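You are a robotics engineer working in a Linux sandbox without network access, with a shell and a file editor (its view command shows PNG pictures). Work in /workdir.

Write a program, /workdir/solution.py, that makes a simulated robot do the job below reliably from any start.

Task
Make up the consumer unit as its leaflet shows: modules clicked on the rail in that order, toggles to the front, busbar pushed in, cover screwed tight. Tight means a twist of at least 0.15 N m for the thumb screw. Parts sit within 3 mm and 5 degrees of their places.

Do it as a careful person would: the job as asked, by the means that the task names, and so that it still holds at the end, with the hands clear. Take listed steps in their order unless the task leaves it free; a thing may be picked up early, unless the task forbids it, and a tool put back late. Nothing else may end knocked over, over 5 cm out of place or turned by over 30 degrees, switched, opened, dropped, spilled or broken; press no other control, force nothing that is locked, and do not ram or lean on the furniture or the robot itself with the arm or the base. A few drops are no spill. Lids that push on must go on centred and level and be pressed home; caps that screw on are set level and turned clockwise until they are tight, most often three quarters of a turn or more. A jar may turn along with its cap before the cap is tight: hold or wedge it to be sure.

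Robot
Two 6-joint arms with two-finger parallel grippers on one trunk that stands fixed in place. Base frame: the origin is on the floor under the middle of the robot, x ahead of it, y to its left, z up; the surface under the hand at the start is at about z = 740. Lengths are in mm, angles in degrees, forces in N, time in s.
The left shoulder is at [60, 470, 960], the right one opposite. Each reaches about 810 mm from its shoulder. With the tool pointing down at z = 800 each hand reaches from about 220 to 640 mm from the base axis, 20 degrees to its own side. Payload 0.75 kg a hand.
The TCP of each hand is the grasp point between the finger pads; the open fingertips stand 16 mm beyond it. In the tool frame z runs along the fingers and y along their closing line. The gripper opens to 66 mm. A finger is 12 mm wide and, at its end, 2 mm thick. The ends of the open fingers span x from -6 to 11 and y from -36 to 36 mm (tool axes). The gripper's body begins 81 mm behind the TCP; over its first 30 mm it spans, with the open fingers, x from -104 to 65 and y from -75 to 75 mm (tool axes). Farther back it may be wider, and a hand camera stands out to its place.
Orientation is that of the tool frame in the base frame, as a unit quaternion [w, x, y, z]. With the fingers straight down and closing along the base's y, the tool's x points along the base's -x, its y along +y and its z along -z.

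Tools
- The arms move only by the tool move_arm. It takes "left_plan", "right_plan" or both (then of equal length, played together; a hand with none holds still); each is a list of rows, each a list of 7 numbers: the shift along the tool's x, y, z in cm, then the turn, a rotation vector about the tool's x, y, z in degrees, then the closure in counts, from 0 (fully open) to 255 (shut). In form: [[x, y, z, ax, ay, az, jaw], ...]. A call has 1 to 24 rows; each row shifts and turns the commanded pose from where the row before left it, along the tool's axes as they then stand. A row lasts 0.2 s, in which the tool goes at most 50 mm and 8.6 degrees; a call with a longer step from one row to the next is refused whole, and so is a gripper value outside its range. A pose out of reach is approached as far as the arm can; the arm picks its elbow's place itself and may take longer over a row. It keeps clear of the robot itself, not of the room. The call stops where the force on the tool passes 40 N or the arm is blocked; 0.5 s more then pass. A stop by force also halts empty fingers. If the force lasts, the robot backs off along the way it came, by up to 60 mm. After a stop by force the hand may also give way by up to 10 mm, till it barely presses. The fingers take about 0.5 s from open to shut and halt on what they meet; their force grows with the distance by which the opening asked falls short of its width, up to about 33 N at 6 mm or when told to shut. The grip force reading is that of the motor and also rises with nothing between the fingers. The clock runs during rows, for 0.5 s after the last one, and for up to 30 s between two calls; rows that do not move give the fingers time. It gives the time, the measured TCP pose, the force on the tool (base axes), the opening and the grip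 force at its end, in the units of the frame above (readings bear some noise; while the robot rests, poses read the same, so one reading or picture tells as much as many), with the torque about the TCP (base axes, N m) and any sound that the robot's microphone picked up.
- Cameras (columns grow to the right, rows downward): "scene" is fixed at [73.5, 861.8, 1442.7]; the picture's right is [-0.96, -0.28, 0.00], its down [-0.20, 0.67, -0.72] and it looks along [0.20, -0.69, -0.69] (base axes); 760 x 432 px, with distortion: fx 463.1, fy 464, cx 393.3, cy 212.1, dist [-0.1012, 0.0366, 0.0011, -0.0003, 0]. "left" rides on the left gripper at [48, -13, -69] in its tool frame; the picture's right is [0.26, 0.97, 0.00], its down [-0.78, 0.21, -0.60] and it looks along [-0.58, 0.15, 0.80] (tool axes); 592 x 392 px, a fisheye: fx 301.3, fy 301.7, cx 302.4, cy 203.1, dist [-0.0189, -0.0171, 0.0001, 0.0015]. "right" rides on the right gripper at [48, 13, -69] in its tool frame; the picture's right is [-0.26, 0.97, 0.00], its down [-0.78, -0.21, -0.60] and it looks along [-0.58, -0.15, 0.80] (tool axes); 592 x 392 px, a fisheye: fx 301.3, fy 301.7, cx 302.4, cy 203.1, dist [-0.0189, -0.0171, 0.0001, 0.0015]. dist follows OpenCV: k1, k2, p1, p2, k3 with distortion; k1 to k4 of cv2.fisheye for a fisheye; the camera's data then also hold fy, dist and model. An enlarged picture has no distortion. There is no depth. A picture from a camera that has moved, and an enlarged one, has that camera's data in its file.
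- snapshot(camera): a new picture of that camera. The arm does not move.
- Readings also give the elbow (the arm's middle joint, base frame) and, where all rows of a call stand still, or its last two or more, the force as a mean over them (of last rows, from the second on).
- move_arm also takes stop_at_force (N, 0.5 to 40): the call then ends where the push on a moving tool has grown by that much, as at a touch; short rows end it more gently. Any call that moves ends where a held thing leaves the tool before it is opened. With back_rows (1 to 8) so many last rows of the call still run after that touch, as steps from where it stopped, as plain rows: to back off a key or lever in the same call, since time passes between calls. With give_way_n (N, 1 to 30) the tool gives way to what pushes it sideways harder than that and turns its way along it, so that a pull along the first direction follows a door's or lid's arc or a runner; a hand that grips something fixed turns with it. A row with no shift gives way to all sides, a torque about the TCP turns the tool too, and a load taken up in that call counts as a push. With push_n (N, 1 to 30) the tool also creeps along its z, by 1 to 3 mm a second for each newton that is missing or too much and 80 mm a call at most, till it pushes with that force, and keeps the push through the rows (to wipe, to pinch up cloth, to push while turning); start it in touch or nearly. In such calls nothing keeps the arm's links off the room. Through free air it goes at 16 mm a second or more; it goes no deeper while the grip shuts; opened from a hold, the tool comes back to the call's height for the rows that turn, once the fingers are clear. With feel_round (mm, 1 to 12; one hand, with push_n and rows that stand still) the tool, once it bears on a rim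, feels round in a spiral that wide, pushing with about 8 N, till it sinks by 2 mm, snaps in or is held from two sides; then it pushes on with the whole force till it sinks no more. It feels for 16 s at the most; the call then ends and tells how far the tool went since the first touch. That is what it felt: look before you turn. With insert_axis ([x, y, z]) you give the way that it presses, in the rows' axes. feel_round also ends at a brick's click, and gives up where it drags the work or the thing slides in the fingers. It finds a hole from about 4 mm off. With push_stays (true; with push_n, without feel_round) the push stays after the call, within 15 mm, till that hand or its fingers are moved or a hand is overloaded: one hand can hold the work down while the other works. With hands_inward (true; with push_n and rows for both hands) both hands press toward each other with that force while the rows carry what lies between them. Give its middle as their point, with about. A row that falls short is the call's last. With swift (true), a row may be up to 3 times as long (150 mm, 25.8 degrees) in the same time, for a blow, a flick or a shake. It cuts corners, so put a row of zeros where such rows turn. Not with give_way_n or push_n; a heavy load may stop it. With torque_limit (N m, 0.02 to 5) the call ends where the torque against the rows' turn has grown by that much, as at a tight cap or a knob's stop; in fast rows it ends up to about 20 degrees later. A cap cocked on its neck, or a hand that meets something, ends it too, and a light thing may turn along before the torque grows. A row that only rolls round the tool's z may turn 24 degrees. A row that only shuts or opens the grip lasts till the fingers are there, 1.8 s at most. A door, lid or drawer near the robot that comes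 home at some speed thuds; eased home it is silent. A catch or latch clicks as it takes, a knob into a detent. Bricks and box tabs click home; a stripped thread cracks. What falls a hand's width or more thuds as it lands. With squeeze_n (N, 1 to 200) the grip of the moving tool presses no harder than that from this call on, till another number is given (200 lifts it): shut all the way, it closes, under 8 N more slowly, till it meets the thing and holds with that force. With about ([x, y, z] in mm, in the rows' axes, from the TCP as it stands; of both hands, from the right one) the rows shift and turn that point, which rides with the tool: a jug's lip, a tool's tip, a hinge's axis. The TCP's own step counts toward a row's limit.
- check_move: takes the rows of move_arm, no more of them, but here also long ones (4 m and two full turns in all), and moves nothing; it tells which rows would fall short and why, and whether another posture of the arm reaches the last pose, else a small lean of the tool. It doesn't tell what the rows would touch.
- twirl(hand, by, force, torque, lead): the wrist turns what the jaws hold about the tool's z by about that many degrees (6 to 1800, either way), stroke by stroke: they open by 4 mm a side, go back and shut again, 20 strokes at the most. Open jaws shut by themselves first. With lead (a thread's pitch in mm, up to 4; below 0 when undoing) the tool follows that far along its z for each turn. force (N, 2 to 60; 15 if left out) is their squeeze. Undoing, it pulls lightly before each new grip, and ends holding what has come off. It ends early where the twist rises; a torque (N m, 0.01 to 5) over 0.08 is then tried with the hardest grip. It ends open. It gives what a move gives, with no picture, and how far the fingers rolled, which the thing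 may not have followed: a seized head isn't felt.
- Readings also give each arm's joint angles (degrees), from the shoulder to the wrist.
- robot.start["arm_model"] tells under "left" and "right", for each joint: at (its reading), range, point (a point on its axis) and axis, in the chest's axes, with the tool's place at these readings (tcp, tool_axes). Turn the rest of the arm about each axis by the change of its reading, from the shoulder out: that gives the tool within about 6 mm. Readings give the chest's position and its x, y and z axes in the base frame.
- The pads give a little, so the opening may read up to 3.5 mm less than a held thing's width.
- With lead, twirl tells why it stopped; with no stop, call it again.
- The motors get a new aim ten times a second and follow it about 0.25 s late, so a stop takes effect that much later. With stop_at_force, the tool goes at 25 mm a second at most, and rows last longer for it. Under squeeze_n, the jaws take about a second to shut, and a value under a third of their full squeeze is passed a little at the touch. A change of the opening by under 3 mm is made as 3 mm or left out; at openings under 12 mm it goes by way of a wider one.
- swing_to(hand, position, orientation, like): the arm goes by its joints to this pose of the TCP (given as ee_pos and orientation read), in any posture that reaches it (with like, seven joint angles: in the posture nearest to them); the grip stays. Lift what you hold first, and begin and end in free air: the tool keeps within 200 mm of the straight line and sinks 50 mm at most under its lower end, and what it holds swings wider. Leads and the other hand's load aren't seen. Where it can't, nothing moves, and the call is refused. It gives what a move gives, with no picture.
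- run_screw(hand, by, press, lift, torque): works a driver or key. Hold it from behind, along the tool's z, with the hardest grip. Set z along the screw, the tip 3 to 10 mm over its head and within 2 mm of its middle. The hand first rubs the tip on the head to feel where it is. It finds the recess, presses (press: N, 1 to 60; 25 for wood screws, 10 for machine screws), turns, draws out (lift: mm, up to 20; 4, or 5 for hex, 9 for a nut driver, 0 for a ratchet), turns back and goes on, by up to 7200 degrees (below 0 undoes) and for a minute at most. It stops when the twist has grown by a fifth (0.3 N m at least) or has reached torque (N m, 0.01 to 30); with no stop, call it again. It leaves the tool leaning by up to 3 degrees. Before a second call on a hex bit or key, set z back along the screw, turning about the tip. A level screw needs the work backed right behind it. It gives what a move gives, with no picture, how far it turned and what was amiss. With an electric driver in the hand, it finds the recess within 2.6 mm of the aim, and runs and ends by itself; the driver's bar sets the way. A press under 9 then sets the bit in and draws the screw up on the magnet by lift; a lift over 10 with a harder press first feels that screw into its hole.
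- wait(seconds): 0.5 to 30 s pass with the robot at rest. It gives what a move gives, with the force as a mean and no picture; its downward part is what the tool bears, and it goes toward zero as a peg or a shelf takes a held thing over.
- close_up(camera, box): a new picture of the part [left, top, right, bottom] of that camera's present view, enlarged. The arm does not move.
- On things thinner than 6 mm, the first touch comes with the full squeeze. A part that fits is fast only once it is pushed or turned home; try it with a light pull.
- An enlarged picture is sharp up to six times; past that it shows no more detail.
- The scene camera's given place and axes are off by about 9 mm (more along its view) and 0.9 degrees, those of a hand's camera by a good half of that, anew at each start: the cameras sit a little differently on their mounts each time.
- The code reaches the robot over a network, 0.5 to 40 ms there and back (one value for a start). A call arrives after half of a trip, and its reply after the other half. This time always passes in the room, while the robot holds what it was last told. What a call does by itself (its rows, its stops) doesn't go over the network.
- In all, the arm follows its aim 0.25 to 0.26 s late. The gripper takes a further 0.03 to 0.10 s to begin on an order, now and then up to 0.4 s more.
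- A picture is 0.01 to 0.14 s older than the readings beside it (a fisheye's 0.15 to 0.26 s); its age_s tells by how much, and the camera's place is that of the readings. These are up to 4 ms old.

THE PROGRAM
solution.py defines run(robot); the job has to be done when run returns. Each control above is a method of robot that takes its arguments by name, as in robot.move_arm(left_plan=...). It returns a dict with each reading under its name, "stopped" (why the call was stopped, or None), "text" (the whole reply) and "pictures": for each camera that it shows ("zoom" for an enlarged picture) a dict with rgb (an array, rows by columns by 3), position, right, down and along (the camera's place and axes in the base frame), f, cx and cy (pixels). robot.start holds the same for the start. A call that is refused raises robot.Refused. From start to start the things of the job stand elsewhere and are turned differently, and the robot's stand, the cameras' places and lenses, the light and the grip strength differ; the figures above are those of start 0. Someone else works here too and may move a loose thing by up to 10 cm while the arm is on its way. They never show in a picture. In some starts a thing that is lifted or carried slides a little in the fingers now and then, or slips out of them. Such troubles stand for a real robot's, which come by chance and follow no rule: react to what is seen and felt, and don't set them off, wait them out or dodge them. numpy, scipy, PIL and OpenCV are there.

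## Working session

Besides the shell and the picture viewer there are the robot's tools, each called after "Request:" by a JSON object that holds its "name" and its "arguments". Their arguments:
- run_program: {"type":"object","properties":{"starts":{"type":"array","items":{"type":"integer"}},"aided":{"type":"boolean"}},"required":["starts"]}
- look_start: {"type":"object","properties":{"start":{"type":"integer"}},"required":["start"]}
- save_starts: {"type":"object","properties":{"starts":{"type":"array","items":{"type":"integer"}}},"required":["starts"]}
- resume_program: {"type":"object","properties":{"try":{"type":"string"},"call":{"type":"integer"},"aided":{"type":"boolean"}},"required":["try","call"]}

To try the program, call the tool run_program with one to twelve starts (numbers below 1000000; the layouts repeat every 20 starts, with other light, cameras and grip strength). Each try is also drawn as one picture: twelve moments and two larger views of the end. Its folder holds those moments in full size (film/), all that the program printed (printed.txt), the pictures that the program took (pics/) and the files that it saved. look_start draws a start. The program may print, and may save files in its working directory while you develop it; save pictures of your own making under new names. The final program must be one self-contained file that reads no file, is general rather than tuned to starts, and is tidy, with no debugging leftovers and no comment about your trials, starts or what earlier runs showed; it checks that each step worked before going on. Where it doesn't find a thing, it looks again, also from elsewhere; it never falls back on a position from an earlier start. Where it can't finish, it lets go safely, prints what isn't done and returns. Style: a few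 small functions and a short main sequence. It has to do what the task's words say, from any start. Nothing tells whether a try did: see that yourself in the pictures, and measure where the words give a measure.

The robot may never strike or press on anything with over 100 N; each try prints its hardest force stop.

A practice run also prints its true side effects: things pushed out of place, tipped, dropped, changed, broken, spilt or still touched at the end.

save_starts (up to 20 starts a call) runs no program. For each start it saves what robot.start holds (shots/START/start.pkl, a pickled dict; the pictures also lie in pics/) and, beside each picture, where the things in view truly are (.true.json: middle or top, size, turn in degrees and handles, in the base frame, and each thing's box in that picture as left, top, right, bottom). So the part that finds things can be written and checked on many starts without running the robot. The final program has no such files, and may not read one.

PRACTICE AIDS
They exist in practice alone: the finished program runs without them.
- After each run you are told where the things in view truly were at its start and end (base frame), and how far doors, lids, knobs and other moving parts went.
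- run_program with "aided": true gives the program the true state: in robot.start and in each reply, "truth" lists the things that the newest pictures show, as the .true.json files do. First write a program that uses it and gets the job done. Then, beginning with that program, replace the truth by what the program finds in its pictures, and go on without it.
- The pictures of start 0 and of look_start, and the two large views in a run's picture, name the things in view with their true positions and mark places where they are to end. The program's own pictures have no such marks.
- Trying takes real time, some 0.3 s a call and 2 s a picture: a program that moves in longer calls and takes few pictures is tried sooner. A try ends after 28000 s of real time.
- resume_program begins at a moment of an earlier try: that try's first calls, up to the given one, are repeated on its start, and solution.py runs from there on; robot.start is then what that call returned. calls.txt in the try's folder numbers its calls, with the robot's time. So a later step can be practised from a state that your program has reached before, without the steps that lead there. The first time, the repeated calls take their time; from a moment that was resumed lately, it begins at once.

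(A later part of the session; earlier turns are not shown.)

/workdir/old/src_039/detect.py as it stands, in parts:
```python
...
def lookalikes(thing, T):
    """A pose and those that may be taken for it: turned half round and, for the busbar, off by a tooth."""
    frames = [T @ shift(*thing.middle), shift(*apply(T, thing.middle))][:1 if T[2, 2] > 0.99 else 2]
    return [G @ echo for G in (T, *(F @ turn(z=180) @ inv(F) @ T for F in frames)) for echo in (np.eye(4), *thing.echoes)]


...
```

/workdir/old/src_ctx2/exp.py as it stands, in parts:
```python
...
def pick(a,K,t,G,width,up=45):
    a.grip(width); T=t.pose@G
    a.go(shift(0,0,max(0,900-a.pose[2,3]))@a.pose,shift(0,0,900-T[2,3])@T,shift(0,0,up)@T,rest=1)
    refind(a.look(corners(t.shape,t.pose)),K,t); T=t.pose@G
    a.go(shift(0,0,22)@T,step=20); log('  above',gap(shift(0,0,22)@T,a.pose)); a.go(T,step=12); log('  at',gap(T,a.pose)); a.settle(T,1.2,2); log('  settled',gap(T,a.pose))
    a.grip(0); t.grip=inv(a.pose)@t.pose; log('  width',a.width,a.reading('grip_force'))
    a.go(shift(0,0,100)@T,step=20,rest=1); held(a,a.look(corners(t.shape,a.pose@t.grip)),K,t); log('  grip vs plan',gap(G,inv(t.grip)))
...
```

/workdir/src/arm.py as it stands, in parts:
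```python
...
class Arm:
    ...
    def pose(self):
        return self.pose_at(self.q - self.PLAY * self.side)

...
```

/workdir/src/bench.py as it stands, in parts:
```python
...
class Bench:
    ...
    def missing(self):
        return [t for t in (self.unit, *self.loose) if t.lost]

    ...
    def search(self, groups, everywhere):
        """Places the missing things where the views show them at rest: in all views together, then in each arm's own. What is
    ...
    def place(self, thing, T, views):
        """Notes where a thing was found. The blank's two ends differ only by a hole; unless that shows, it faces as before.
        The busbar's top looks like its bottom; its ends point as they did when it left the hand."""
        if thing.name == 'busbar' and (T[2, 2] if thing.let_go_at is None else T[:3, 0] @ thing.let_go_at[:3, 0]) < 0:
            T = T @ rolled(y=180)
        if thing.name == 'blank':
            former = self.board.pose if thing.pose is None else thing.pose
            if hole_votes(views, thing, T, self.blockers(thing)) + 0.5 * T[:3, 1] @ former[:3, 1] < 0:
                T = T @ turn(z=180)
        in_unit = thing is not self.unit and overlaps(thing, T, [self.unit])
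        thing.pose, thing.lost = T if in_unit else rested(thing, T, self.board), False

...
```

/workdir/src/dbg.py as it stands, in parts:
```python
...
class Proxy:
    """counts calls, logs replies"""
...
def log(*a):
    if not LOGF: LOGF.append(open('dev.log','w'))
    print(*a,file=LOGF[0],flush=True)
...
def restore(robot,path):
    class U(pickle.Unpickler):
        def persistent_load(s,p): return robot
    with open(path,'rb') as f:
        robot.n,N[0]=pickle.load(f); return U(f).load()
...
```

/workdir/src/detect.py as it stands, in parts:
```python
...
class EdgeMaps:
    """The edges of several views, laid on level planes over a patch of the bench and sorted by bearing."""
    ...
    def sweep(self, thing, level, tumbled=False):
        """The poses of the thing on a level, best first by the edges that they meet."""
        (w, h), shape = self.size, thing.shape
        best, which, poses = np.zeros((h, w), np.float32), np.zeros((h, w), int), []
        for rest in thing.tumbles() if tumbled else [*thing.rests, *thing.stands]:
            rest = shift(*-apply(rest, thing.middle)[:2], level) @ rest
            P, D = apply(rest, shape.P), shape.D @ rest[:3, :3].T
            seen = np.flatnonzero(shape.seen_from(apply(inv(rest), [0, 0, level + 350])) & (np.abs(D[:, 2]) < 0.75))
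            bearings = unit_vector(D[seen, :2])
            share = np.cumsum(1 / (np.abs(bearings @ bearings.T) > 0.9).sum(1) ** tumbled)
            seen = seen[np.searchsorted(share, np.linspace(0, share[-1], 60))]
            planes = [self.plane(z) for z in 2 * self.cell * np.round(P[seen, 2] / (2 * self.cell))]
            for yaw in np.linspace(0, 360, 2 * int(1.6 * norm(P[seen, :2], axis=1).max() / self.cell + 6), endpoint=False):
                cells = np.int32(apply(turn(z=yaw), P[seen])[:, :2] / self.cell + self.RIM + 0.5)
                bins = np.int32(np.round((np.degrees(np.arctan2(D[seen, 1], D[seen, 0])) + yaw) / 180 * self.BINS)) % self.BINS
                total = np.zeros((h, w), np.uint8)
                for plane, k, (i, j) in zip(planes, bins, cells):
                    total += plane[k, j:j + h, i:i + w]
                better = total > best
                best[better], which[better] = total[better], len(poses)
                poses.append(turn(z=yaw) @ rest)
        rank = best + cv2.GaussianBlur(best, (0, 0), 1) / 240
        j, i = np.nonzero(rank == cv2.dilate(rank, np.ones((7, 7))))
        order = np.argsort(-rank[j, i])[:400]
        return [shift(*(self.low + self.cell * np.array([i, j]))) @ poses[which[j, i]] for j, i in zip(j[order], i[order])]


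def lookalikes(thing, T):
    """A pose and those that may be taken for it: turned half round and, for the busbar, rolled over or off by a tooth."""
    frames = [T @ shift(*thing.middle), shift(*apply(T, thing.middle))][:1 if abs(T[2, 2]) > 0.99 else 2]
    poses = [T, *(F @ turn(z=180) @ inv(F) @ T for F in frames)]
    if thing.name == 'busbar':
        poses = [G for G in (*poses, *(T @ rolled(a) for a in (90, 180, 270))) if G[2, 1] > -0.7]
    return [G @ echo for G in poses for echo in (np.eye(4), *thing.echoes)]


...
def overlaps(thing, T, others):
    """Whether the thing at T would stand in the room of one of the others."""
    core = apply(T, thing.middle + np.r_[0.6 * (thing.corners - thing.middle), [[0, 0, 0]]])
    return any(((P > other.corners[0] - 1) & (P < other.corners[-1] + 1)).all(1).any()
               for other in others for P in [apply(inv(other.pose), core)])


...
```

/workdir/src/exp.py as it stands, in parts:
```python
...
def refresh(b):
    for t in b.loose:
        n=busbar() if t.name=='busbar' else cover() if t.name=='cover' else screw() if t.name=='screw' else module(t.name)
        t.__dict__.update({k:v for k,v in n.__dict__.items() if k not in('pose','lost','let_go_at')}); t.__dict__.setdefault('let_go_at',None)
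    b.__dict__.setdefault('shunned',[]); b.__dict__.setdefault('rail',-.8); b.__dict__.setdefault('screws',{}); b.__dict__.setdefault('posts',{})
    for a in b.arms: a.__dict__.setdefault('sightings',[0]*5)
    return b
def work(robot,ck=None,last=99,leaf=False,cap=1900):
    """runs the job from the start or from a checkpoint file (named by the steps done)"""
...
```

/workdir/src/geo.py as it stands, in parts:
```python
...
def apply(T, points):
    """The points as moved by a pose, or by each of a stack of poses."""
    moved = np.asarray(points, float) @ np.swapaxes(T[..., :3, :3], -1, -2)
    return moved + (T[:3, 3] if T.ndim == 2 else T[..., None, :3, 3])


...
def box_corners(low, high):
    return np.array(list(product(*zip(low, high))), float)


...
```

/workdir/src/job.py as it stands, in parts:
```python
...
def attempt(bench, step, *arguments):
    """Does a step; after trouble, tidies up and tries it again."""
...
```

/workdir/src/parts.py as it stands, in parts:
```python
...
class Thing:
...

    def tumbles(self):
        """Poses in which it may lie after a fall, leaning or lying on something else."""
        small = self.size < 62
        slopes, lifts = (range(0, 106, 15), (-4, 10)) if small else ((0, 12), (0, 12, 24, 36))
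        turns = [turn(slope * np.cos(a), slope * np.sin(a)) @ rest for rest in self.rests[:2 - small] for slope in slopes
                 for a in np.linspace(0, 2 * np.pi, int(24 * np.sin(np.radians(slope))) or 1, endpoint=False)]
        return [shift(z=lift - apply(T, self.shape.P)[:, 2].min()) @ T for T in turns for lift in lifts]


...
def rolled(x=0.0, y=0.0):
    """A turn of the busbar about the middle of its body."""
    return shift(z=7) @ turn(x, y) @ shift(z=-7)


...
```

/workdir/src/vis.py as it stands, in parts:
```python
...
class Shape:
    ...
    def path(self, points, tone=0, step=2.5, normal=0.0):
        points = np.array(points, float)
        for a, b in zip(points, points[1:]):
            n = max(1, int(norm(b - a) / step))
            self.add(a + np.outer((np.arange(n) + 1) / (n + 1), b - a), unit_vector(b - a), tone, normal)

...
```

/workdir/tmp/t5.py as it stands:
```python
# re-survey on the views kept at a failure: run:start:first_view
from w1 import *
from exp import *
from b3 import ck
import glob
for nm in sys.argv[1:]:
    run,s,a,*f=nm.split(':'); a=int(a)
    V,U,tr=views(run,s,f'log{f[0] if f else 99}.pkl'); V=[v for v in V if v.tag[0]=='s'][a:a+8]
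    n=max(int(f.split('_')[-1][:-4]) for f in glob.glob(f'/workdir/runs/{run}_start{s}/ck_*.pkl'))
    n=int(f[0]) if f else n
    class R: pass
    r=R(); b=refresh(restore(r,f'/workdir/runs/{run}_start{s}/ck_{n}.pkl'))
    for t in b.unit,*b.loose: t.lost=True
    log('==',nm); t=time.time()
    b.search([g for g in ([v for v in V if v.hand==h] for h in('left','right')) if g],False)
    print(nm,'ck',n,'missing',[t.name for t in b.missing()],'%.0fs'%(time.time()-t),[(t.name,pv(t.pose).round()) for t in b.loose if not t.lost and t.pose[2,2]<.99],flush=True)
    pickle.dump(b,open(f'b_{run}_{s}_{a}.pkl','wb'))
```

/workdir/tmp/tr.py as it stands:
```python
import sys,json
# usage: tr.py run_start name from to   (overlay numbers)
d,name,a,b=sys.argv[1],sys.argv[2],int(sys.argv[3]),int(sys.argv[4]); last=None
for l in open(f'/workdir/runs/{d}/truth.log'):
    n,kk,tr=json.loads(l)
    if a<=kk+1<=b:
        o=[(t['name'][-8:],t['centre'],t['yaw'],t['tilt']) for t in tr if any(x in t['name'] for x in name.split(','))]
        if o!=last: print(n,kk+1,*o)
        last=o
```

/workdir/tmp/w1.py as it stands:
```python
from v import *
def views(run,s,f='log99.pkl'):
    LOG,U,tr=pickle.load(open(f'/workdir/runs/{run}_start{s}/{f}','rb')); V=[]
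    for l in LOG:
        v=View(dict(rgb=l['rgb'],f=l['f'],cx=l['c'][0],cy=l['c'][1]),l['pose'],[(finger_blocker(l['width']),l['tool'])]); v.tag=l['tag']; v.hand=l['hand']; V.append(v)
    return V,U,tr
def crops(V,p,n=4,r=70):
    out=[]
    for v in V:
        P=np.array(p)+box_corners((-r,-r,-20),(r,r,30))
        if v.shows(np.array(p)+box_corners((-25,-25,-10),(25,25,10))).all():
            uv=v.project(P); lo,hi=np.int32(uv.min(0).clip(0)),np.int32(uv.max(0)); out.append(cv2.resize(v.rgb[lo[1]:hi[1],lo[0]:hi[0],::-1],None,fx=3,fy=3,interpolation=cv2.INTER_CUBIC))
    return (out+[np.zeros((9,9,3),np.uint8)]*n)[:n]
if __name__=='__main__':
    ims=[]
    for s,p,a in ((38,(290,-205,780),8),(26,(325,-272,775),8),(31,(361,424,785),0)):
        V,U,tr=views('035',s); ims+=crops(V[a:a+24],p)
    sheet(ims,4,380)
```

```bash
cd /workdir/src; python3 - <<'E'
def sub(f,a,b,n=1):
    s=open(f).read(); assert s.count(a)==n,(f,a,s.count(a)); open(f,'w').write(s.replace(a,b))
sub('detect.py',"""        poses = [G for G in (*poses, *(T @ rolled(a) for a in (90, 180, 270))) if G[2, 1] > -0.7]
""","""        poses += [T @ rolled(a) for a in (90, 180, 270)]
        poses = [G @ rolled(y=180 * (G[2, 2] < 0)) for G in poses if G[2, 1] > -0.7]
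""")
sub('bench.py',"""        if thing.name == 'busbar' and (T[2, 2] if thing.let_go_at is None else T[:3, 0] @ thing.let_go_at[:3, 0]) < 0:
""","""        if thing.name == 'busbar' and thing.let_go_at is not None and T[:3, 0] @ thing.let_go_at[:3, 0] < 0:
""")
E
cd /workdir/tmp; cat > x3.py <<'E'
# regression: initial survey on kept views; compares with the poses found at the time
from w1 import *
from exp import *
import glob
class R: pass
for d in sys.argv[1:]:
    run,s=d.split('/')[-1].split('_start')
    try: V,U,tr=views(run,s,'log0.pkl')
    except Exception as e: print(d,e); continue
    V=[v for v in V if v.tag[0]=='s'][:8]
    b=refresh(restore(R(),f'/workdir/runs/{run}_start{s}/ck_1.pkl')); old=[(t.name,t.pose.copy()) for t in b.loose]
    for t in b.loose: t.lost=True; t.pose=None
    b.unit.lost=True; log('==',d); t0=time.time()
    b.search([g for g in ([v for v in V if v.hand==h] for h in('left','right')) if g],False)
    bad=[]
    for t in b.loose:
        if t.lost: continue
        e=min((gap(T,t.pose) for n,T in old if n==t.name),key=lambda g:norm(g[:3]))
        if norm(e[:3])>3 or (norm(e[3:])>3 and t.name!='screw'): bad.append((t.name,e.round()))
    print(run,s,'missing',[t.name for t in b.missing()],'%.0fs'%(time.time()-t0),bad,flush=True)
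E
mkdir -p b; (cd a; rm -f dev.log; python3 ../x3.py ../../runs/039_start* > x3.out 2>&1 &) ; cd b; rm -f dev.log; python3 ../x3.py ../../runs/038_start* > x3.out 2>&1; sleep 20; cat x3.out ../a/x3.out; grep -h "found busbar" dev.log ../a/dev.log
```

```text
038 20 missing [] 42s [('screw', array([ 14.,  20.,  17., -53.,  77., -30.]))]
038 24 missing [] 28s []
038 25 missing [] 16s []
038 28 missing [] 13s []
038 32 missing [] 27s [('screw', array([-2., 17.,  0.,  0., -0., 84.])), ('screw', array([ 2., 13.,  0.,  0., -0., 50.]))]
038 35 missing ['green'] 90s [('blank', array([  2., 101.,   0.,   0.,  -0.,   0.]))]
038 36 missing [] 19s []
038 37 missing [] 15s []
038 39 missing [] 35s []
038 47 missing [] 43s [('black', array([-0.,  0.,  5.,  3., -4., -0.]))]
Traceback (most recent call last):
  File "/workdir/tmp/b/../x3.py", line 11, in <module>
    b=refresh(restore(R(),f'/workdir/runs/{run}_start{s}/ck_1.pkl')); old=[(t.name,t.pose.copy()) for t in b.loose]
                                                                                   ^^^^^^^^^^^
AttributeError: 'NoneType' object has no attribute 'copy'
039 40 missing [] 29s []
039 41 missing [] 29s []
039 43 missing [] 12s []
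039 44 missing [] 26s []
039 46 missing [] 18s []
039 50 missing [] 41s []
039 51 missing [] 42s []
039 54 missing [] 20s []
039 55 missing [] 16s []
039 58 missing [] 37s []
039 69 missing [] 19s []
039 73 missing [] 17s []
found busbar 0.8 0.96 [450.46 190.52 746.81   0.     0.   -90.92]
found busbar 0.8 0.96 [450.25 217.1  748.08   0.    -0.   -87.58]
found busbar 0.8 0.96 [493.57 199.18 749.16   0.13  -8.09 -88.88]
found busbar 0.8 0.96 [493.24 327.76 749.06   0.     0.   -90.  ]
found busbar 0.8 0.94 [483.75 267.42 745.2    0.    -0.   -91.02]
found busbar 0.72 0.94 [445.24 383.29 747.89   0.    -0.   -90.48]
found busbar 0.8 0.96 [435.83 154.06 746.72  -0.    -0.   -88.81]
found busbar 0.8 0.97 [509.16 264.25 750.65   0.    -0.   -89.15]
found busbar 0.72 0.96 [433.2  365.8  749.02  -0.    -0.   -89.38]
found busbar 0.72 0.95 [502.75 197.78 749.52  -0.     0.   -87.75]
found busbar 0.8 0.96 [448.98 189.85 747.83   0.    -0.   -90.59]
found busbar 0.72 0.93 [516.2  342.66 749.6    0.    -0.   -89.38]
found busbar 0.8 0.96 [457.27 350.03 749.12  -0.    -0.   -89.46]
found busbar 0.72 0.93 [444.04 204.82 745.97  -0.    -0.   -89.  ]
found busbar 0.8 0.95 [444.81 156.77 749.45   0.     0.   -89.15]
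found busbar 0.72 0.84 [476.85 194.34 748.41   3.96  -9.71 -67.23]
found busbar 0.72 0.93 [460.36 213.26 748.79  -0.     0.    87.15]
found busbar 0.8 0.96 [495.58 209.15 747.76   0.     0.   -87.43]
found busbar 0.8 0.94 [451.04 394.2  749.61   0.42  -7.21 -89.28]
found busbar 0.72 0.86 [495.46 186.87 748.79  -0.    -0.    69.03]
found busbar 0.8 0.95 [526.02 301.54 747.74  -0.    -0.   -82.53]
found busbar 0.8 0.96 [453.19 295.57 749.    -0.    -0.   -91.87]
```

```bash
cd /workdir/tmp; for d in ../runs/039_start*; do grep -m1 "found busbar" $d/dev.log; done; cat > x4.py <<'E'
from w1 import *
from exp import *
class R: pass
for d in sys.argv[1:]:
    run,s=d.split('/')[-1].split('_start')
    V,U,tr=views(run,s,'log0.pkl'); V=[v for v in V if v.tag[0]=='s'][:8]
    b=refresh(restore(R(),f'/workdir/runs/{run}_start{s}/ck_1.pkl')); bar=[t for t in b.loose if t.name=='busbar'][0]
    area=apply(b.unit.pose, box_corners((-540, -200, 0), (540, 230, 0)))[:, :2]
    maps=EdgeMaps(V,area.min(0),area.max(0),2.0); out=[]
    R3=bar.rests
    for rests in R3[:1],R3[:2],R3:
        bar.rests=rests; S=[T for T in maps.sweep(bar,b.level) if not overlaps(bar,T,[b.unit])]
        k=[i for i,T in enumerate(S) if norm((apply(T,[0,0,7])-apply(bar.pose,[0,0,7]))[:2])<24]
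        out.append((k[:3],S[k[0]][2,2].round(1) if k else None))
    print(run,s,out,flush=True)
E
cd a; python3 ../x4.py ../../runs/039_start*
```

```text
found busbar 0.8 0.96 [448.62 189.9  747.83   0.    -0.   -90.81]
found busbar 0.8 0.94 [516.17 342.66 749.6    0.    -0.   -89.39]
found busbar 0.8 0.97 [457.26 350.03 749.12  -0.    -0.   -89.5 ]
found busbar 0.8 0.94 [444.03 204.85 745.97  -0.    -0.   -88.97]
found busbar 0.8 0.96 [444.84 156.78 749.45   0.     0.   -89.08]
found busbar 0.8 0.84 [476.88 194.3  748.54   3.85  -9.75 -67.23]
found busbar 0.8 0.94 [460.32 213.27 748.79  -0.     0.    87.13]
found busbar 0.8 0.96 [495.58 209.14 747.76   0.     0.   -87.44]
found busbar 0.8 0.95 [450.67 394.21 749.46   0.41  -5.84 -89.27]
found busbar 0.8 0.87 [494.92 187.16 748.79   0.     0.    69.48]
found busbar 0.8 0.96 [526.04 301.53 747.74  -0.    -0.   -82.52]
found busbar 0.8 0.96 [453.2  295.58 749.    -0.    -0.   -91.83]
039 40 [([0, 1, 2], np.float64(1.0)), ([3, 25], np.float64(0.0)), ([3, 25], np.float64(0.0))]
039 41 [([0, 1, 2], np.float64(1.0)), ([4, 9, 60], np.float64(0.0)), ([4, 9, 60], np.float64(0.0))]
039 43 [([0, 1, 2], np.float64(1.0)), ([0, 24, 29], np.float64(0.0)), ([0, 24, 29], np.float64(0.0))]
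039 44 [([0, 1, 2], np.float64(1.0)), ([5, 12], np.float64(0.0)), ([5, 12], np.float64(0.0))]
039 46 [([0, 1, 2], np.float64(1.0)), ([2, 18, 222], np.float64(0.0)), ([2, 18, 163], np.float64(0.0))]
039 50 [([0, 1, 2], np.float64(1.0)), ([11, 51], np.float64(0.0)), ([11, 51], np.float64(0.0))]
039 51 [([0, 1, 2], np.float64(1.0)), ([7, 348], np.float64(0.0)), ([7, 353], np.float64(0.0))]
039 54 [([0, 3, 4], np.float64(1.0)), ([2, 17], np.float64(0.0)), ([2, 17], np.float64(0.0))]
039 55 [([0, 1, 2], np.float64(1.0)), ([1, 24], np.float64(0.0)), ([1, 24, 273], np.float64(0.0))]
039 58 [([0, 1, 2], np.float64(1.0)), ([10, 17, 24], np.float64(0.0)), ([10, 17, 24], np.float64(0.0))]
039 69 [([0, 1, 2], np.float64(1.0)), ([0, 1, 3], np.float64(0.0)), ([0, 1, 3], np.float64(0.0))]
039 73 [([0, 1, 6], np.float64(1.0)), ([0, 30], np.float64(0.0)), ([0, 30], np.float64(0.0))]
```

```bash
cd /workdir/tmp; cat > x5.py <<'E'
from w1 import *
from exp import *
class R: pass
VV,U,tr=views('039',73)
for a in 0,8,16,24:
    V=VV[a:a+8] if a<24 else VV[2:4]
    b=refresh(restore(R(),f'/workdir/runs/039_start73/ck_10.pkl')); bar=b.pick('busbar'); R3=bar.rests; out=[]
    area=apply(b.unit.pose, box_corners((-540, -200, 0), (540, 230, 0)))[:, :2]
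    for tumbled in False,True:
        near=area if not tumbled else np.array([453,295])+[[-110],[110]]
        maps=EdgeMaps(V,near.min(0),near.max(0),2.0)
        for rests in R3[:1],R3[:2]:
            bar.rests=rests; S=[T for T in maps.sweep(bar,b.level,tumbled) if tumbled or not overlaps(bar,T,[b.unit])]
            k=[(i,int(np.degrees(np.arccos(T[2,2]))),(apply(T,[0,0,7])-[433,282,756]).round()) for i,T in enumerate(S) if norm((apply(T,[0,0,7])-[433,282,756])[:2])<24]
            print(a,tumbled,len(rests),k[:3])
E
cd a; python3 ../x5.py
```

```text
0 False 1 [(1, 0, array([ 5.,  1., -0.])), (3, 0, array([ 5.,  2., -0.])), (8, 0, array([  3., -10.,  -0.]))]
0 False 2 [(0, 90, array([ 4.,  1., -0.])), (3, 90, array([  2., -17.,  -0.])), (36, 90, array([-8.,  5., -0.]))]
0 True 1 [(71, 11, array([5., 2., 1.])), (75, 0, array([ -7., -10.,  -0.])), (76, 0, array([-5., 17., 12.]))]
0 True 2 [(0, 102, array([5., 1., 1.])), (51, 78, array([ 5., -9.,  1.])), (73, 102, array([-15.,   5.,   1.]))]
8 False 1 [(0, 0, array([ 5.,  3., -0.])), (10, 0, array([ -9., -12.,  -0.])), (12, 0, array([-5., 18., -0.]))]
8 False 2 [(0, 90, array([ 4.,  1., -0.])), (16, 90, array([  2., -13.,  -0.])), (25, 90, array([-8.,  5., -0.]))]
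8 True 1 [(59, 11, array([-5., 20.,  1.])), (66, 11, array([-7.,  4.,  1.])), (87, 11, array([-13.,  -7.,  25.]))]
8 True 2 [(0, 102, array([7., 3., 1.])), (88, 90, array([ -8., -12.,  49.])), (94, 78, array([ -5., -23.,  37.]))]
16 False 1 [(5, 0, array([ 5.,  0., -0.])), (17, 0, array([  3., -12.,  -0.])), (24, 0, array([ 5., -2., -0.]))]
16 False 2 [(0, 90, array([ 6., -1., -0.])), (11, 90, array([  2., -19.,  -0.])), (21, 90, array([-8., -1., -0.]))]
16 True 1 [(67, 11, array([-11., -16.,  13.])), (72, 11, array([-7., 10., 13.])), (73, 11, array([-3., 17.,  1.]))]
16 True 2 [(0, 90, array([ 4., -1., -0.])), (81, 90, array([ 4., 17., -0.])), (86, 90, array([  0., -22.,  13.]))]
24 False 1 [(0, 0, array([-7.,  4., -0.])), (7, 0, array([ -9., -10.,  -0.])), (9, 0, array([-5., 22., -0.]))]
24 False 2 [(0, 90, array([ 4.,  1., -0.])), (5, 90, array([  2., -19.,  -0.])), (21, 90, array([-8.,  3., -0.]))]
24 True 1 [(68, 11, array([-9.,  2., 13.])), (75, 11, array([-7., 20., 13.])), (77, 0, array([-9., -8., -0.]))]
24 True 2 [(0, 90, array([ 4.,  3., -0.])), (90, 90, array([-11., -16.,  25.])), (96, 11, array([-7., 20., 13.]))]
```

```bash
cd /workdir/src; python3 - <<'E'
def sub(f,a,b,n=1):
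    s=open(f).read(); assert s.count(a)==n,(f,a,s.count(a)); open(f,'w').write(s.replace(a,b))
sub('parts.py',"""    def tumbles(self):
        \"\"\"Poses in which it may lie after a fall, leaning or lying on something else.\"\"\"
        small = self.size < 62
""","""    def attitudes(self, tumbled):
        \"\"\"Poses in which it is sought: at rest or, after a fall, leaning or lying on something else.\"\"\"
        small = self.size < 62
        if not tumbled:
            return [*self.rests, *self.stands] if small else self.rests[:1]
""")
sub('detect.py',"for rest in thing.tumbles() if tumbled else [*thing.rests, *thing.stands]:","for rest in thing.attitudes(tumbled):")
sub('detect.py',"[:1 if abs(T[2, 2]) > 0.99 else 2]","[:1 if T[2, 2] > 0.99 else 2]")
E
cd ../tmp/a; rm -f dev.log; python3 ../t5.py 039:73:0 039:73:8 039:73:16; grep busbar dev.log; rm dev.log; (cd ../b; rm dev.log; python3 ../x3.py ../../runs/039_start{40,41,43,44,46,50} > x3.out 2>&1 &) ; python3 ../x3.py ../../runs/039_start{51,54,55,58,69,73}; sleep 15; cat ../b/x3.out; grep -h "found busbar" ../b/dev.log dev.log; python3 ../smoke.py 034:9
```

```text
039:73:0 ck 10 missing [] 15s [('busbar', array([431., 284., 760.,  14.,  84.,  83.]))]
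039:73:8 ck 10 missing [] 14s [('busbar', array([430., 284., 756.,  12.,  89.,  83.]))]
039:73:16 ck 10 missing [] 37s [('busbar', array([430., 284., 756.,  12.,  89.,  82.]))]
found busbar 0.8 0.85 [430.8  284.28 760.04  13.73  84.33  82.89]
found busbar 0.8 0.82 [429.72 284.2  756.    11.72  89.23  82.52]
found busbar 0.72 0.84 [430.22 284.33 756.    12.31  89.15  82.14]
039 51 missing [] 15s []
039 54 missing [] 21s []
039 55 missing [] 17s []
039 58 missing [] 16s []
039 69 missing [] 20s []
039 73 missing [] 19s []
039 40 missing [] 31s []
039 41 missing [] 18s []
039 43 missing [] 14s []
039 44 missing [] 15s []
039 46 missing [] 20s []
039 50 missing [] 17s [('busbar', array([-2.,  0., -1., -4., 10., -0.]))]
found busbar 0.8 0.96 [448.97 189.81 747.83   0.    -0.   -90.68]
found busbar 0.8 0.93 [516.21 342.65 749.6    0.    -0.   -89.37]
found busbar 0.8 0.96 [457.27 350.03 749.12  -0.    -0.   -89.46]
found busbar 0.8 0.94 [443.99 204.82 745.97  -0.    -0.   -89.  ]
found busbar 0.8 0.95 [444.84 156.79 749.45   0.     0.   -89.14]
found busbar 0.8 0.89 [475.15 194.8  747.34   0.    -0.   -67.26]
found busbar 0.8 0.93 [460.35 213.24 748.79  -0.     0.    87.14]
found busbar 0.8 0.96 [495.62 209.15 747.76   0.     0.   -87.48]
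found busbar 0.8 0.95 [450.64 394.21 749.43   0.39  -5.74 -89.3 ]
found busbar 0.8 0.85 [495.01 187.13 748.79   0.     0.    69.36]
found busbar 0.8 0.95 [526.   301.54 747.74  -0.    -0.   -82.53]
found busbar 0.8 0.96 [453.18 295.55 749.    -0.    -0.   -91.87]
Trouble: the blue part has slid in the fingers.
Trouble: the red part is not where it was.
Trouble: the left arm was stopped: fake.
Trouble: the left arm was stopped: fake.
Trouble: the unit part is not where it was.
Trouble: the unit part is not where it was.
Trouble: the busbar part has slid in the fingers.
Trouble: the screw did not get tight.
034:9 sim 1322.4999999999982 real 30.84131145477295
```

```bash
cd /workdir; grep -E "CHECKPOINT 10 " runs/039_start73/dev.log; head -1 runs/039_start50/truth.log | python3 -c "
import sys,json
for t in json.loads(sys.stdin.read())[2]:
    if 'busbar' in t['name']: print(t)"; cat > solution.py <<'E'
import sys; sys.path.insert(0,'/workdir/src')
from exp import *
def run(robot): work(robot,ck='039_start73/ck_10.pkl',last=11)
E
```

```text
CHECKPOINT 10 call 404
{'name': 'comb busbar', 'centre': [484.0, 194.0, 756.0], 'size': [130.0, 24.0, 14.0], 'yaw': -68.0, 'tilt': 0, 'foot_top_z': [749.0, 763.0]}
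```

Request:
{"name": "resume_program", "arguments": {"try": "039_start73", "call": 404, "aided": true}}

```text
start 73: the program ran to its end; ended at 774 s after 44 calls; force stops 0; side effects: none; picture: runs/040_start73/film.png
truly, at the start (base frame, mm): consumer unit middle [303.0, 269.0, 779.0], turned -92.0 degrees; comb busbar middle [454.0, 294.0, 756.0], turned -92.0 degrees; unit cover middle [353.0, 550.0, 778.0], turned 76.0 degrees; red main switch middle [297.0, -160.0, 765.0], turned -92.0 degrees; black trip switch middle [266.0, 30.0, 785.0], turned -92.0 degrees; blue breaker middle [399.0, -35.0, 785.0], turned -92.0 degrees; yellow breaker middle [396.0, -130.0, 785.0], turned -92.0 degrees; blue breaker middle [262.0, -80.0, 785.0], turned -92.0 degrees; green breaker middle [400.0, 15.0, 785.0], turned -92.0 degrees; yellow breaker middle [267.0, 90.0, 785.0], turned -92.0 degrees; green breaker middle [264.0, -30.0, 785.0], turned -92.0 degrees; blank module middle [397.0, -85.0, 781.0], turned -92.0 degrees; thumb screw middle [446.0, 189.0, 765.0], turned -92.0 degrees; thumb screw middle [444.0, 136.0, 765.0], turned -92.0 degrees; consumer unit leaflet middle [628.0, 268.0, 873.0], turned -93.0 degrees; consumer unit kit board middle [333.0, 268.0, 751.0], turned -92.0 degrees
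truly, at the end (base frame, mm): consumer unit middle [303.0, 269.0, 779.0], turned -92.0 degrees; comb busbar middle [274.0, 251.0, 786.0], turned -92.0 degrees; unit cover middle [353.0, 550.0, 778.0], turned 76.0 degrees; red main switch middle [321.0, 350.0, 799.0], turned -92.0 degrees; black trip switch middle [320.0, 314.0, 799.0], turned -92.0 degrees; blue breaker middle [319.0, 287.0, 799.0], turned -92.0 degrees; yellow breaker middle [318.0, 269.0, 799.0], turned -92.0 degrees; blue breaker middle [318.0, 251.0, 799.0], turned -92.0 degrees; green breaker middle [317.0, 233.0, 799.0], turned -92.0 degrees; yellow breaker middle [317.0, 215.0, 799.0], turned -91.0 degrees; green breaker middle [316.0, 197.0, 799.0], turned -91.0 degrees; blank module middle [315.0, 179.0, 795.0], turned -92.0 degrees; thumb screw middle [446.0, 189.0, 765.0], turned -92.0 degrees; thumb screw middle [444.0, 136.0, 765.0], turned -92.0 degrees; consumer unit kit board middle [333.0, 268.0, 751.0], turned -92.0 degrees; consumer unit leaflet middle [628.0, 268.0, 873.0], turned -93.0 degrees
```

```bash
cd /workdir; cat runs/040_start73/dev.log | cut -c1-200; cat runs/040_start73/printed.txt
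```

```text
STEP 10 push the busbar in
TAKE busbar left [453.2  295.58 749.    -0.    -0.   -91.83] tool z [ 0. -0. -1.] (13.5, 42, 0.0, True) t 699.1
  refind busbar 0.94 [-1.05 -0.3  -0.39 -0.04 -0.46  0.04] 104
  refine busbar 0.93 [ 0.58  0.55  1.55  0.16  0.57 -0.02] 105
  settled [ 0.68 -0.62 -1.25 -0.17 -0.28 -0.27]
  held busbar 0.88 [ -2.49   0.46   8.84  -1.42 -10.2   -0.36] w 12.9 106
  grip vs plan [ 3.55  0.2   5.96 -1.42  9.81 -0.36]
  held busbar 0.87 [-0.03 -0.17  0.11  0.77 -0.1   0.47] w 12.9 107
  refind unit 0.82 [ 0.31 -0.08 -1.14  0.02  0.17 -0.01] 108
 off [ 0.17  1.68 72.77 -0.12 -0.04 -0.25]
  held busbar 0.88 [ 0.17 -0.17 -0.62  0.56  0.46 -0.07] w 12.9 109
  refind unit 0.82 [ 0.11  0.09  1.19 -0.04 -0.01  0.23] 110
 off [ 0.15  0.75 36.25 -0.12  0.28 -0.09]
  held busbar 0.93 [ 0.04  0.18  0.04 -0.12 -0.38 -0.09] w 12.9 111
  refind unit 0.81 [ 0.16  0.1  -0.11  0.13  0.05 -0.23] 112
 off [-0.2  -0.3  13.08 -0.07 -0.28  0.16]
 bear 2 [0 0 0] [ 1.23  0.76  1.36  0.2  -0.3  -0.02] [2.7, -1.6, 6.5] snap 739.1
  held busbar 0.93 [-0.05  0.05  0.07 -0.23  0.02  0.03] w 12.9 113
  refind unit 0.82 [ 0.27 -0.19 -0.03 -0.03  0.05  0.03] 114
 off [ 1.16  1.13  1.33  0.49 -0.16 -0.14]
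 bear 2 [0 0 0] [ 1.24  0.71  2.02  0.19 -0.23  0.14] [2.1, -2.2, 6.1] snap 749.6
  held busbar 0.90 [-0.01 -0.05 -0.03  0.13 -0.01  0.03] w 12.9 115
  refind unit 0.82 [-0.61 -0.25 -0.03 -0.01 -0.03 -0.09] 116
 off [ 1.12  1.78  2.01  0.07 -0.15  0.13]
  refind unit 0.84 [-0.45  1.67 -1.21  0.17 -0.22  0.16] 117
  refind busbar 0.93 [-0.47  1.22 -2.26  0.46 -0.61  0.58] 118
 bar [  0.74 -17.9    0.83   0.38   0.2    0.73]
 push 2 -4 0.0 reached -3.4 [-6.9, 6.9, 3.0]
 push 8 0 0.0 reached -1.6 [-18.6, 5.1, 5.2]
  refind unit 0.84 [ 0.6  -0.76  0.72 -0.09 -0.06 -0.03] 119
  refind busbar 0.91 [ 1.83 -0.83 -0.33  0.27  0.36 -0.12] 120
 bar [ 0.83 -0.33 -1.05 -0.42  0.35 -0.09]
CHECKPOINT 11 call 448
DONE 774.2 cpu 17.288282982
```

```bash
cd /workdir; cat > solution.py <<'E'
import sys; sys.path.insert(0,'/workdir/src')
from exp import *
def run(robot):
    robot=Proxy(robot); robot.cap=robot.start['t']+500
    b=refresh(restore(robot,'/workdir/runs/039_start73/ck_10.pkl')); bar=b.pick('busbar')
    bar.pose=bar.pose@rolled(y=180)
    try: attempt(b,push_busbar); log('DONE')
    except (Trouble,Cap) as e: log('FAILED',e)
E
```

```text
(no output)
```

Request:
{"name": "resume_program", "arguments": {"try": "039_start73", "call": 404, "aided": true}}

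```text
start 73: the program ran to its end; ended at 1112 s after 222 calls; force stops 0; side effects: none; picture: runs/041_start73/film.png
truly, at the start (base frame, mm): consumer unit middle [303.0, 269.0, 779.0], turned -92.0 degrees; comb busbar middle [454.0, 294.0, 756.0], turned -92.0 degrees; unit cover middle [353.0, 550.0, 778.0], turned 76.0 degrees; red main switch middle [297.0, -160.0, 765.0], turned -92.0 degrees; black trip switch middle [266.0, 30.0, 785.0], turned -92.0 degrees; blue breaker middle [399.0, -35.0, 785.0], turned -92.0 degrees; yellow breaker middle [396.0, -130.0, 785.0], turned -92.0 degrees; blue breaker middle [262.0, -80.0, 785.0], turned -92.0 degrees; green breaker middle [400.0, 15.0, 785.0], turned -92.0 degrees; yellow breaker middle [267.0, 90.0, 785.0], turned -92.0 degrees; green breaker middle [264.0, -30.0, 785.0], turned -92.0 degrees; blank module middle [397.0, -85.0, 781.0], turned -92.0 degrees; thumb screw middle [446.0, 189.0, 765.0], turned -92.0 degrees; thumb screw middle [444.0, 136.0, 765.0], turned -92.0 degrees; consumer unit leaflet middle [628.0, 268.0, 873.0], turned -93.0 degrees; consumer unit kit board middle [333.0, 268.0, 751.0], turned -92.0 degrees
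truly, at the end (base frame, mm): consumer unit middle [303.0, 269.0, 779.0], turned -92.0 degrees; comb busbar middle [275.0, 252.0, 786.0], turned 88.0 degrees; unit cover middle [353.0, 550.0, 778.0], turned 76.0 degrees; red main switch middle [321.0, 350.0, 799.0], turned -92.0 degrees; black trip switch middle [320.0, 314.0, 799.0], turned -92.0 degrees; blue breaker middle [319.0, 287.0, 799.0], turned -92.0 degrees; yellow breaker middle [318.0, 269.0, 799.0], turned -92.0 degrees; blue breaker middle [318.0, 251.0, 799.0], turned -92.0 degrees; green breaker middle [317.0, 233.0, 799.0], turned -92.0 degrees; yellow breaker middle [317.0, 215.0, 799.0], turned -91.0 degrees; green breaker middle [316.0, 197.0, 799.0], turned -91.0 degrees; blank module middle [315.0, 179.0, 795.0], turned -92.0 degrees; thumb screw middle [446.0, 189.0, 765.0], turned -92.0 degrees; thumb screw middle [444.0, 136.0, 765.0], turned -92.0 degrees; consumer unit kit board middle [333.0, 268.0, 751.0], turned -92.0 degrees; consumer unit leaflet middle [628.0, 268.0, 873.0], turned -93.0 degrees
Trouble: the busbar part could not be brought into the left hand.
```

```bash
cd /workdir; cat runs/041_start73/dev.log | cut -c1-200; cat runs/041_start73/printed.txt; cd runs; python3 ../tmp/tr.py 041_start73 busbar 0 999
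```

```text
TAKE busbar left [453.2  295.58 763.     5.74 179.91  88.17] tool z [ 0.01  0.34 -0.94] (13.5, 42, 4.0, False) t 699.1
  refind busbar 0.91 [-0.28 -1.01  0.95 -0.39  0.04 -0.07] 104
  refine busbar 0.88 [ 0.73  0.04  0.86 -0.35 -0.39 -0.16] 105
  settled [ 0.2   0.94 -0.87 -0.03  0.05  0.05]
  held busbar 0.88 [ 0.59  0.27  0.39  0.11 -0.19 -0.74] w 12.9 106
  grip vs plan [ 1.12 -0.22  1.07  0.15  0.39  0.73]
 put down [240.  141.9  14.7 180.   -0.    0. ] 65.44878121812455
 bear 3 [0 0 0] [ 0.76 -1.96  0.26 -0.56 -0.11  0.03] [-0.1, -0.8, 10.5] snap 729.5
TAKE busbar left [ 470.24   23.33  763.     -5.22 -179.92  -91.66] tool z [ 0.62 -0.02 -0.79] (40, 48, 4, False) t 734.9
  refind busbar 0.84 [ 0.69  0.64  0.29  0.2   0.03 -0.05] 107
  refine busbar 0.83 [-1.23 -0.11  0.9   0.    0.56  0.06] 108
  settled [ 0.57  1.04 -0.77  0.15  0.04  0.11]
  held busbar 0.89 [-1.58  0.06  0.6  -0.09 -1.65  0.1 ] w 39.4 109
  grip vs plan [ 0.06  0.2   0.4  -1.67  0.13 -0.02]
 put down [ 404.9  -63.    14.7   -0.  -180.   -90. ] 62.14790325286071
 bear 3 [0 0 0] [-0.28 -0.31  0.45  0.24  0.21  0.02] [-3.7, 12.5, 10.6] snap 762.1
TAKE busbar right [ 262.28 -133.8   763.   -179.93    4.96  178.42] tool z [ 0.  0. -1.] (13.5, 42, 0.0, False) t 766.8
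  refind busbar 0.94 [ 0.26 -1.93  0.67  0.02 -0.41 -0.75] 110
  refine busbar 0.92 [-0.59  0.59  0.71 -0.66  0.14  0.16] 111
  settled [-0.04 -0.45 -0.71 -0.12 -0.07 -0.16]
  held busbar 0.93 [-0.4   0.27 -0.76  0.12 -1.2  -0.45] w 12.9 112
  grip vs plan [-0.04 -0.23  0.64 -0.12  1.09  0.45]
 put down [ 404.9  -63.    14.7   -0.  -180.   -90. ] 62.084272955357775
 bear 3 [0 0 0] [ 0.97 -0.69  1.47  0.22 -0.22  0.09] [0.9, 0.2, 13.8]  793.5
TAKE busbar right [ 261.44 -136.18  763.    179.91   -5.78  178.16] tool z [ 0. -0. -1.] (13.5, 42, 0.0, False) t 798.0
  refind busbar 0.89 [-3.43 -1.38 -0.49  0.38  0.15 -0.29] 113
  refine busbar 0.88 [2.27 0.29 1.49 1.23 0.04 0.3 ] 114
  settled [ 0.39 -0.52 -0.15 -0.15  0.19  0.11]
  held busbar 0.85 [ 0.66  0.02 -0.36  0.67  0.25  0.1 ] w 12.9 115
  grip vs plan [-0.2   0.1   0.83  0.67  0.29 -0.1 ]
 put down [ 404.9  -63.    14.7   -0.  -180.   -90. ] 62.197203399262584
 bear 3 [0 0 0] [ 0.54 -1.01  0.9   0.07  0.24 -0.11] [0.0, 1.6, 15.0]  822.7
TAKE busbar right [ 261.77 -134.98  763.   -179.92    5.48  178.26] tool z [ 0.  0. -1.] (13.5, 42, 0.0, False) t 828.0
  refind busbar 0.92 [ 2.19 -0.04  2.04 -0.18 -0.38 -0.18] 116
  refine busbar 0.89 [-1.69 -1.25 -0.6  -0.17  0.08  0.4 ] 117
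  settled [-0.32 -0.35 -1.64 -0.24 -0.09  0.02]
  held busbar 0.90 [-0.92  0.2   0.39 -0.47  0.25 -0.98] w 12.9 118
  grip vs plan [ 1.11  0.    0.35  0.47 -0.48  0.99]
 put down [ 404.9  -63.    14.7   -0.  -180.   -90. ] 62.0861176585761
 bear 3 [0 0 0] [ 0.54 -0.33  0.87  0.07 -0.19 -0.15] [0.2, -0.8, 14.3]  853.2
TAKE busbar right [ 262.15 -135.05  763.    179.92   -5.44  178.27] tool z [ 0. -0. -1.] (13.5, 42, 0.0, False) t 857.7
  refind busbar 0.89 [-2.88 -2.04 -0.7   0.36  0.01 -0.18] 119
  refine busbar 0.85 [1.75 0.78 1.96 0.83 0.03 0.29] 120
  settled [-0.41  0.83 -0.75  0.07  0.04  0.2 ]
  held busbar 0.86 [-0.1   0.02  7.2   0.69 -7.9  -0.08] w 12.9 121
  grip vs plan [ 2.2   0.21 -4.07  0.69 -7.8   0.08]
 put down [ 404.9  -63.    14.7   -0.  -180.   -90. ] 62.189381018053815
 bear 3 [0 0 0] [ 0.91 -1.01  1.25  0.34 -0.09 -0.09] [0.7, 1.0, 14.7]  883.5
TAKE busbar right [ 261.43 -135.49  763.    179.92   -5.24  178.33] tool z [-0.34  0.01 -0.94] (13.5, 42, 4.0, False) t 887.9
  refind busbar 0.94 [-0.74 -1.7   0.14  0.22 -0.03 -0.24] 122
  refine busbar 0.91 [ 1.07 -0.33  1.15  1.37 -0.31  0.14] 123
  settled [ 0.08  1.02 -0.66  0.09  0.02  0.13]
  held busbar 0.90 [-0.2   0.21  0.14  1.48 -0.07  0.75] w 12.9 124
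  grip vs plan [-0.03  0.25  1.02  1.14 -0.02 -1.22]
 put down [ 404.9  -63.    14.7   -0.  -180.   -90. ] 62.27326831436652
 bear 3 [0 0 0] [ 1.22 -1.55  1.01 -0.28 -0.24  0.22] [-1.9, -3.0, 13.0]  907.6
TAKE busbar right [ 260.69 -135.53  763.    179.94   -4.62  178.53] tool z [-0.34  0.01 -0.94] (13.5, 42, 4.0, False) t 912.1
  refind busbar 0.90 [ 1.42 -0.09  1.4  -0.28 -0.16  0.42] 125
  refine busbar 0.89 [ 0.83 -0.78  0.11  0.87 -0.2  -0.12] 126
  settled [-0.5  -0.22 -0.53  0.09  0.17  0.07]
  held busbar 0.90 [-0.09 -0.01  0.91 -0.56 -0.1  -0.31] w 12.9 127
  grip vs plan [ 0.45  0.09 -0.14  0.63  0.29  0.1 ]
 put down [ 404.9  -63.    14.7   -0.  -180.   -90. ] 62.08090152272803
 bear 3 [0 0 0] [ 0.43  0.27 -0.06  0.02 -0.15  0.02] [5.3, 3.1, 11.5]  936.0
 bear 3 [ 0  0 -3] [-0.18 -0.08 -0.43 -0.01  0.17  0.13] [2.5, 0.4, 16.4]  937.4
TROUBLE the busbar part could not be brought into the left hand 941.8
TAKE busbar right [ 262.26 -134.49  763.   -179.93    5.05  178.39] tool z [-0.02 -0.62 -0.79] (40, 48, 4, False) t 946.2
  refind busbar 0.91 [-0.16 -1.28  0.48 -0.05 -0.29 -0.6 ] 128
  refine busbar 0.91 [-0.37  0.09  0.48  0.16 -0.31  0.21] 129
  settled [ 0.5   0.81 -0.79  0.32 -0.13 -0.  ]
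  held busbar 0.91 [-0.87 -0.21 -0.47  0.02  0.81  0.24] w 39.4 130
  grip vs plan [-0.14  0.49  2.35  0.63  0.13 -0.2 ]
 put down [526.19 -19.43  -2.    45.   -77.94 -60.  ] 41.68212421308283
 bear 3 [0 0 0] [-0.76  0.05  2.51 -0.5   0.12 -0.24] [-9.3, -0.1, 15.4]  973.8
TAKE busbar right [ 302.98 -256.34  747.    -79.49  -42.21 -152.03] tool z [ 0.37 -0.7  -0.62] (40, 48, 4, False) t 978.1
  refind busbar 0.83 [ 2.36  0.78  1.14 -0.13 -0.45 -0.39] 131
  refine busbar 0.82 [-0.74 -0.14 -0.62 -0.14 -0.34  0.63] 132
  settled [ 0.86 -0.12  0.54  0.04 -0.26 -0.18]
  held busbar 0.92 [-0.22  0.08 -1.59  0.17 -0.44 -0.03] w 39.4 133
  grip vs plan [ 0.16 -0.54 -1.96 -0.33  0.12 -0.13]
 put down [240.  141.9   0.7  -0.   -0.  180. ] 19.125772361591007
 bear 3 [0 0 0] [-0.9   1.1   1.85  0.11  0.37 -0.13] [-9.4, -15.7, 9.4]  1013.4
TAKE busbar left [473.96  25.39 749.     0.    -0.    88.21] tool z [-0.01 -0.34 -0.94] (13.5, 19, 7.0, True) t 1018.7
  refind busbar 0.90 [ 2.85 -1.82  1.56  0.2   0.56 -0.35] 134
  refine busbar 0.90 [ 0.21 -1.29  1.23 -0.13 -0.8  -0.02] 135
  settled [ 0.67 -0.09  0.55 -0.26 -0.22 -0.11]
  held busbar 0.93 [-0.77 -0.2   0.07  0.65 -0.34  0.36] w 12.9 136
  grip vs plan [-0.47 -0.04 -0.09  0.74  0.54  0.12]
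  held busbar 0.91 [-0.19  0.18  0.01 -0.12 -0.24 -0.18] w 12.9 137
  refind unit 0.84 [-0.21  0.52 -1.24  0.03  0.25  0.11] 138
 off [ 0.69  2.33 71.92  0.59 -0.26  0.13]
  held busbar 0.90 [ 0.2  -0.02  0.09 -0.17 -0.15  0.03] w 12.9 139
  refind unit 0.83 [ 0.23 -0.29  0.48  0.09 -0.02 -0.02] 140
 off [-0.45  0.17 34.95  0.44 -0.69 -0.39]
  held busbar 0.91 [-0.16  0.07  0.43  0.11  0.   -0.02] w 12.9 141
  refind unit 0.83 [ 0.81 -0.6   0.61 -0.08 -0.07  0.02] 142
 off [-1.7  -1.37 11.42 -0.13  0.5   0.15]
 bear 2 [0 0 0] [ 1.34  0.98  2.07  0.21 -0.29 -0.4 ] [0.0, -3.0, 5.1] snap 1069.3
  held busbar 0.91 [ 0.13 -0.07 -0.24  0.12  0.19  0.07] w 12.9 143
  refind unit 0.83 [-0.25  0.15  0.01  0.02 -0.02  0.08] 144
 off [ 1.92  1.99  2.27  0.16 -0.01 -0.47]
 bear 2 [0 0 0] [ 1.65  0.35  2.1   0.07 -0.12 -0.27] [1.6, -4.5, 5.5] snap 1080.2
  held busbar 0.92 [ 0.01 -0.03  0.01  0.12 -0.12  0.06] w 12.9 145
  refind unit 0.83 [-0.5  -0.1   0.01  0.02  0.05 -0.18] 146
 off [ 2.24  1.45  2.18  0.11 -0.18 -0.02]
 bear 2 [0 0 0] [-0.64  0.04  1.55  0.03  0.37 -0.01] [0.3, -1.5, 13.4] snap 1088.3
  held busbar 0.91 [-0.18  0.02  0.07  0.06 -0.56  0.02] w 12.9 147
  refind unit 0.82 [ 0.44  0.81 -0.1   0.01  0.03  0.06] 148
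 off [ 0.5   0.37  1.66  0.09 -0.21 -0.12]
  refind unit 0.85 [-0.31  0.6  -0.85  0.12 -0.2   0.06] 149
  refind busbar 0.93 [ 0.48  0.35 -0.98  0.4  -1.    0.3 ] 150
 bar [ -0.22 -18.55   1.42   0.88   0.21   0.3 ]
 push 2 -4 0.0 reached -3.1 [-7.1, 8.3, 4.8]
 push 8 0 0.0 reached -2.1 [-18.9, 8.6, 4.9]
  refind unit 0.85 [ 0.35 -0.73  0.53 -0.09 -0.06 -0.03] 151
  refind busbar 0.90 [ 2.04 -1.26 -0.35 -0.07  0.39 -0.14] 152
 bar [ 0.32 -0.37 -0.87 -0.45  0.01 -0.11]
DONE
Trouble: the busbar part could not be brought into the left hand.
407 104 ('b busbar', [454.0, 294.0, 756.0], -92.0, 0)
414 106 ('b busbar', [453.0, 293.0, 854.0], -91.0, 2)
423 107 ('b busbar', [462.0, 21.0, 756.0], 88.0, 0)
430 109 ('b busbar', [461.0, 22.0, 856.0], 88.0, 0)
441 110 ('b busbar', [257.0, -131.0, 756.0], -2.0, 0)
449 112 ('b busbar', [256.0, -131.0, 857.0], -2.0, 1)
458 113 ('b busbar', [255.0, -133.0, 756.0], -2.0, 0)
465 115 ('b busbar', [256.0, -137.0, 855.0], -2.0, 0)
474 116 ('b busbar', [257.0, -132.0, 756.0], -2.0, 0)
482 118 ('b busbar', [255.0, -133.0, 855.0], 0.0, 1)
491 119 ('b busbar', [255.0, -132.0, 756.0], -2.0, 0)
498 121 ('b busbar', [255.0, -135.0, 845.0], -2.0, 8)
506 122 ('b busbar', [256.0, -132.0, 756.0], -2.0, 0)
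513 124 ('b busbar', [257.0, -137.0, 854.0], -3.0, 0)
522 125 ('b busbar', [256.0, -132.0, 756.0], -1.0, 0)
529 127 ('b busbar', [257.0, -135.0, 854.0], -2.0, 1)
542 128 ('b busbar', [256.0, -131.0, 756.0], -2.0, 0)
549 130 ('b busbar', [256.0, -133.0, 853.0], -3.0, 1)
559 131 ('b busbar', [294.0, -250.0, 752.0], 28.0, 90)
568 133 ('b busbar', [291.0, -253.0, 858.0], 28.0, 90)
580 134 ('b busbar', [467.0, 21.0, 756.0], -92.0, 180)
587 136 ('b busbar', [467.0, 21.0, 853.0], -92.0, 179)
590 137 ('b busbar', [258.0, 253.0, 856.0], 88.0, 178)
592 139 ('b busbar', [256.0, 253.0, 819.0], 88.0, 179)
594 141 ('b busbar', [255.0, 254.0, 796.0], 88.0, 179)
601 143 ('b busbar', [258.0, 251.0, 787.0], 88.0, 179)
609 145 ('b busbar', [257.0, 250.0, 787.0], 88.0, 179)
614 147 ('b busbar', [256.0, 252.0, 787.0], 88.0, 179)
619 149 ('b busbar', [256.0, 253.0, 786.0], 89.0, 180)
626 151 ('b busbar', [275.0, 252.0, 786.0], 88.0, 180)
```

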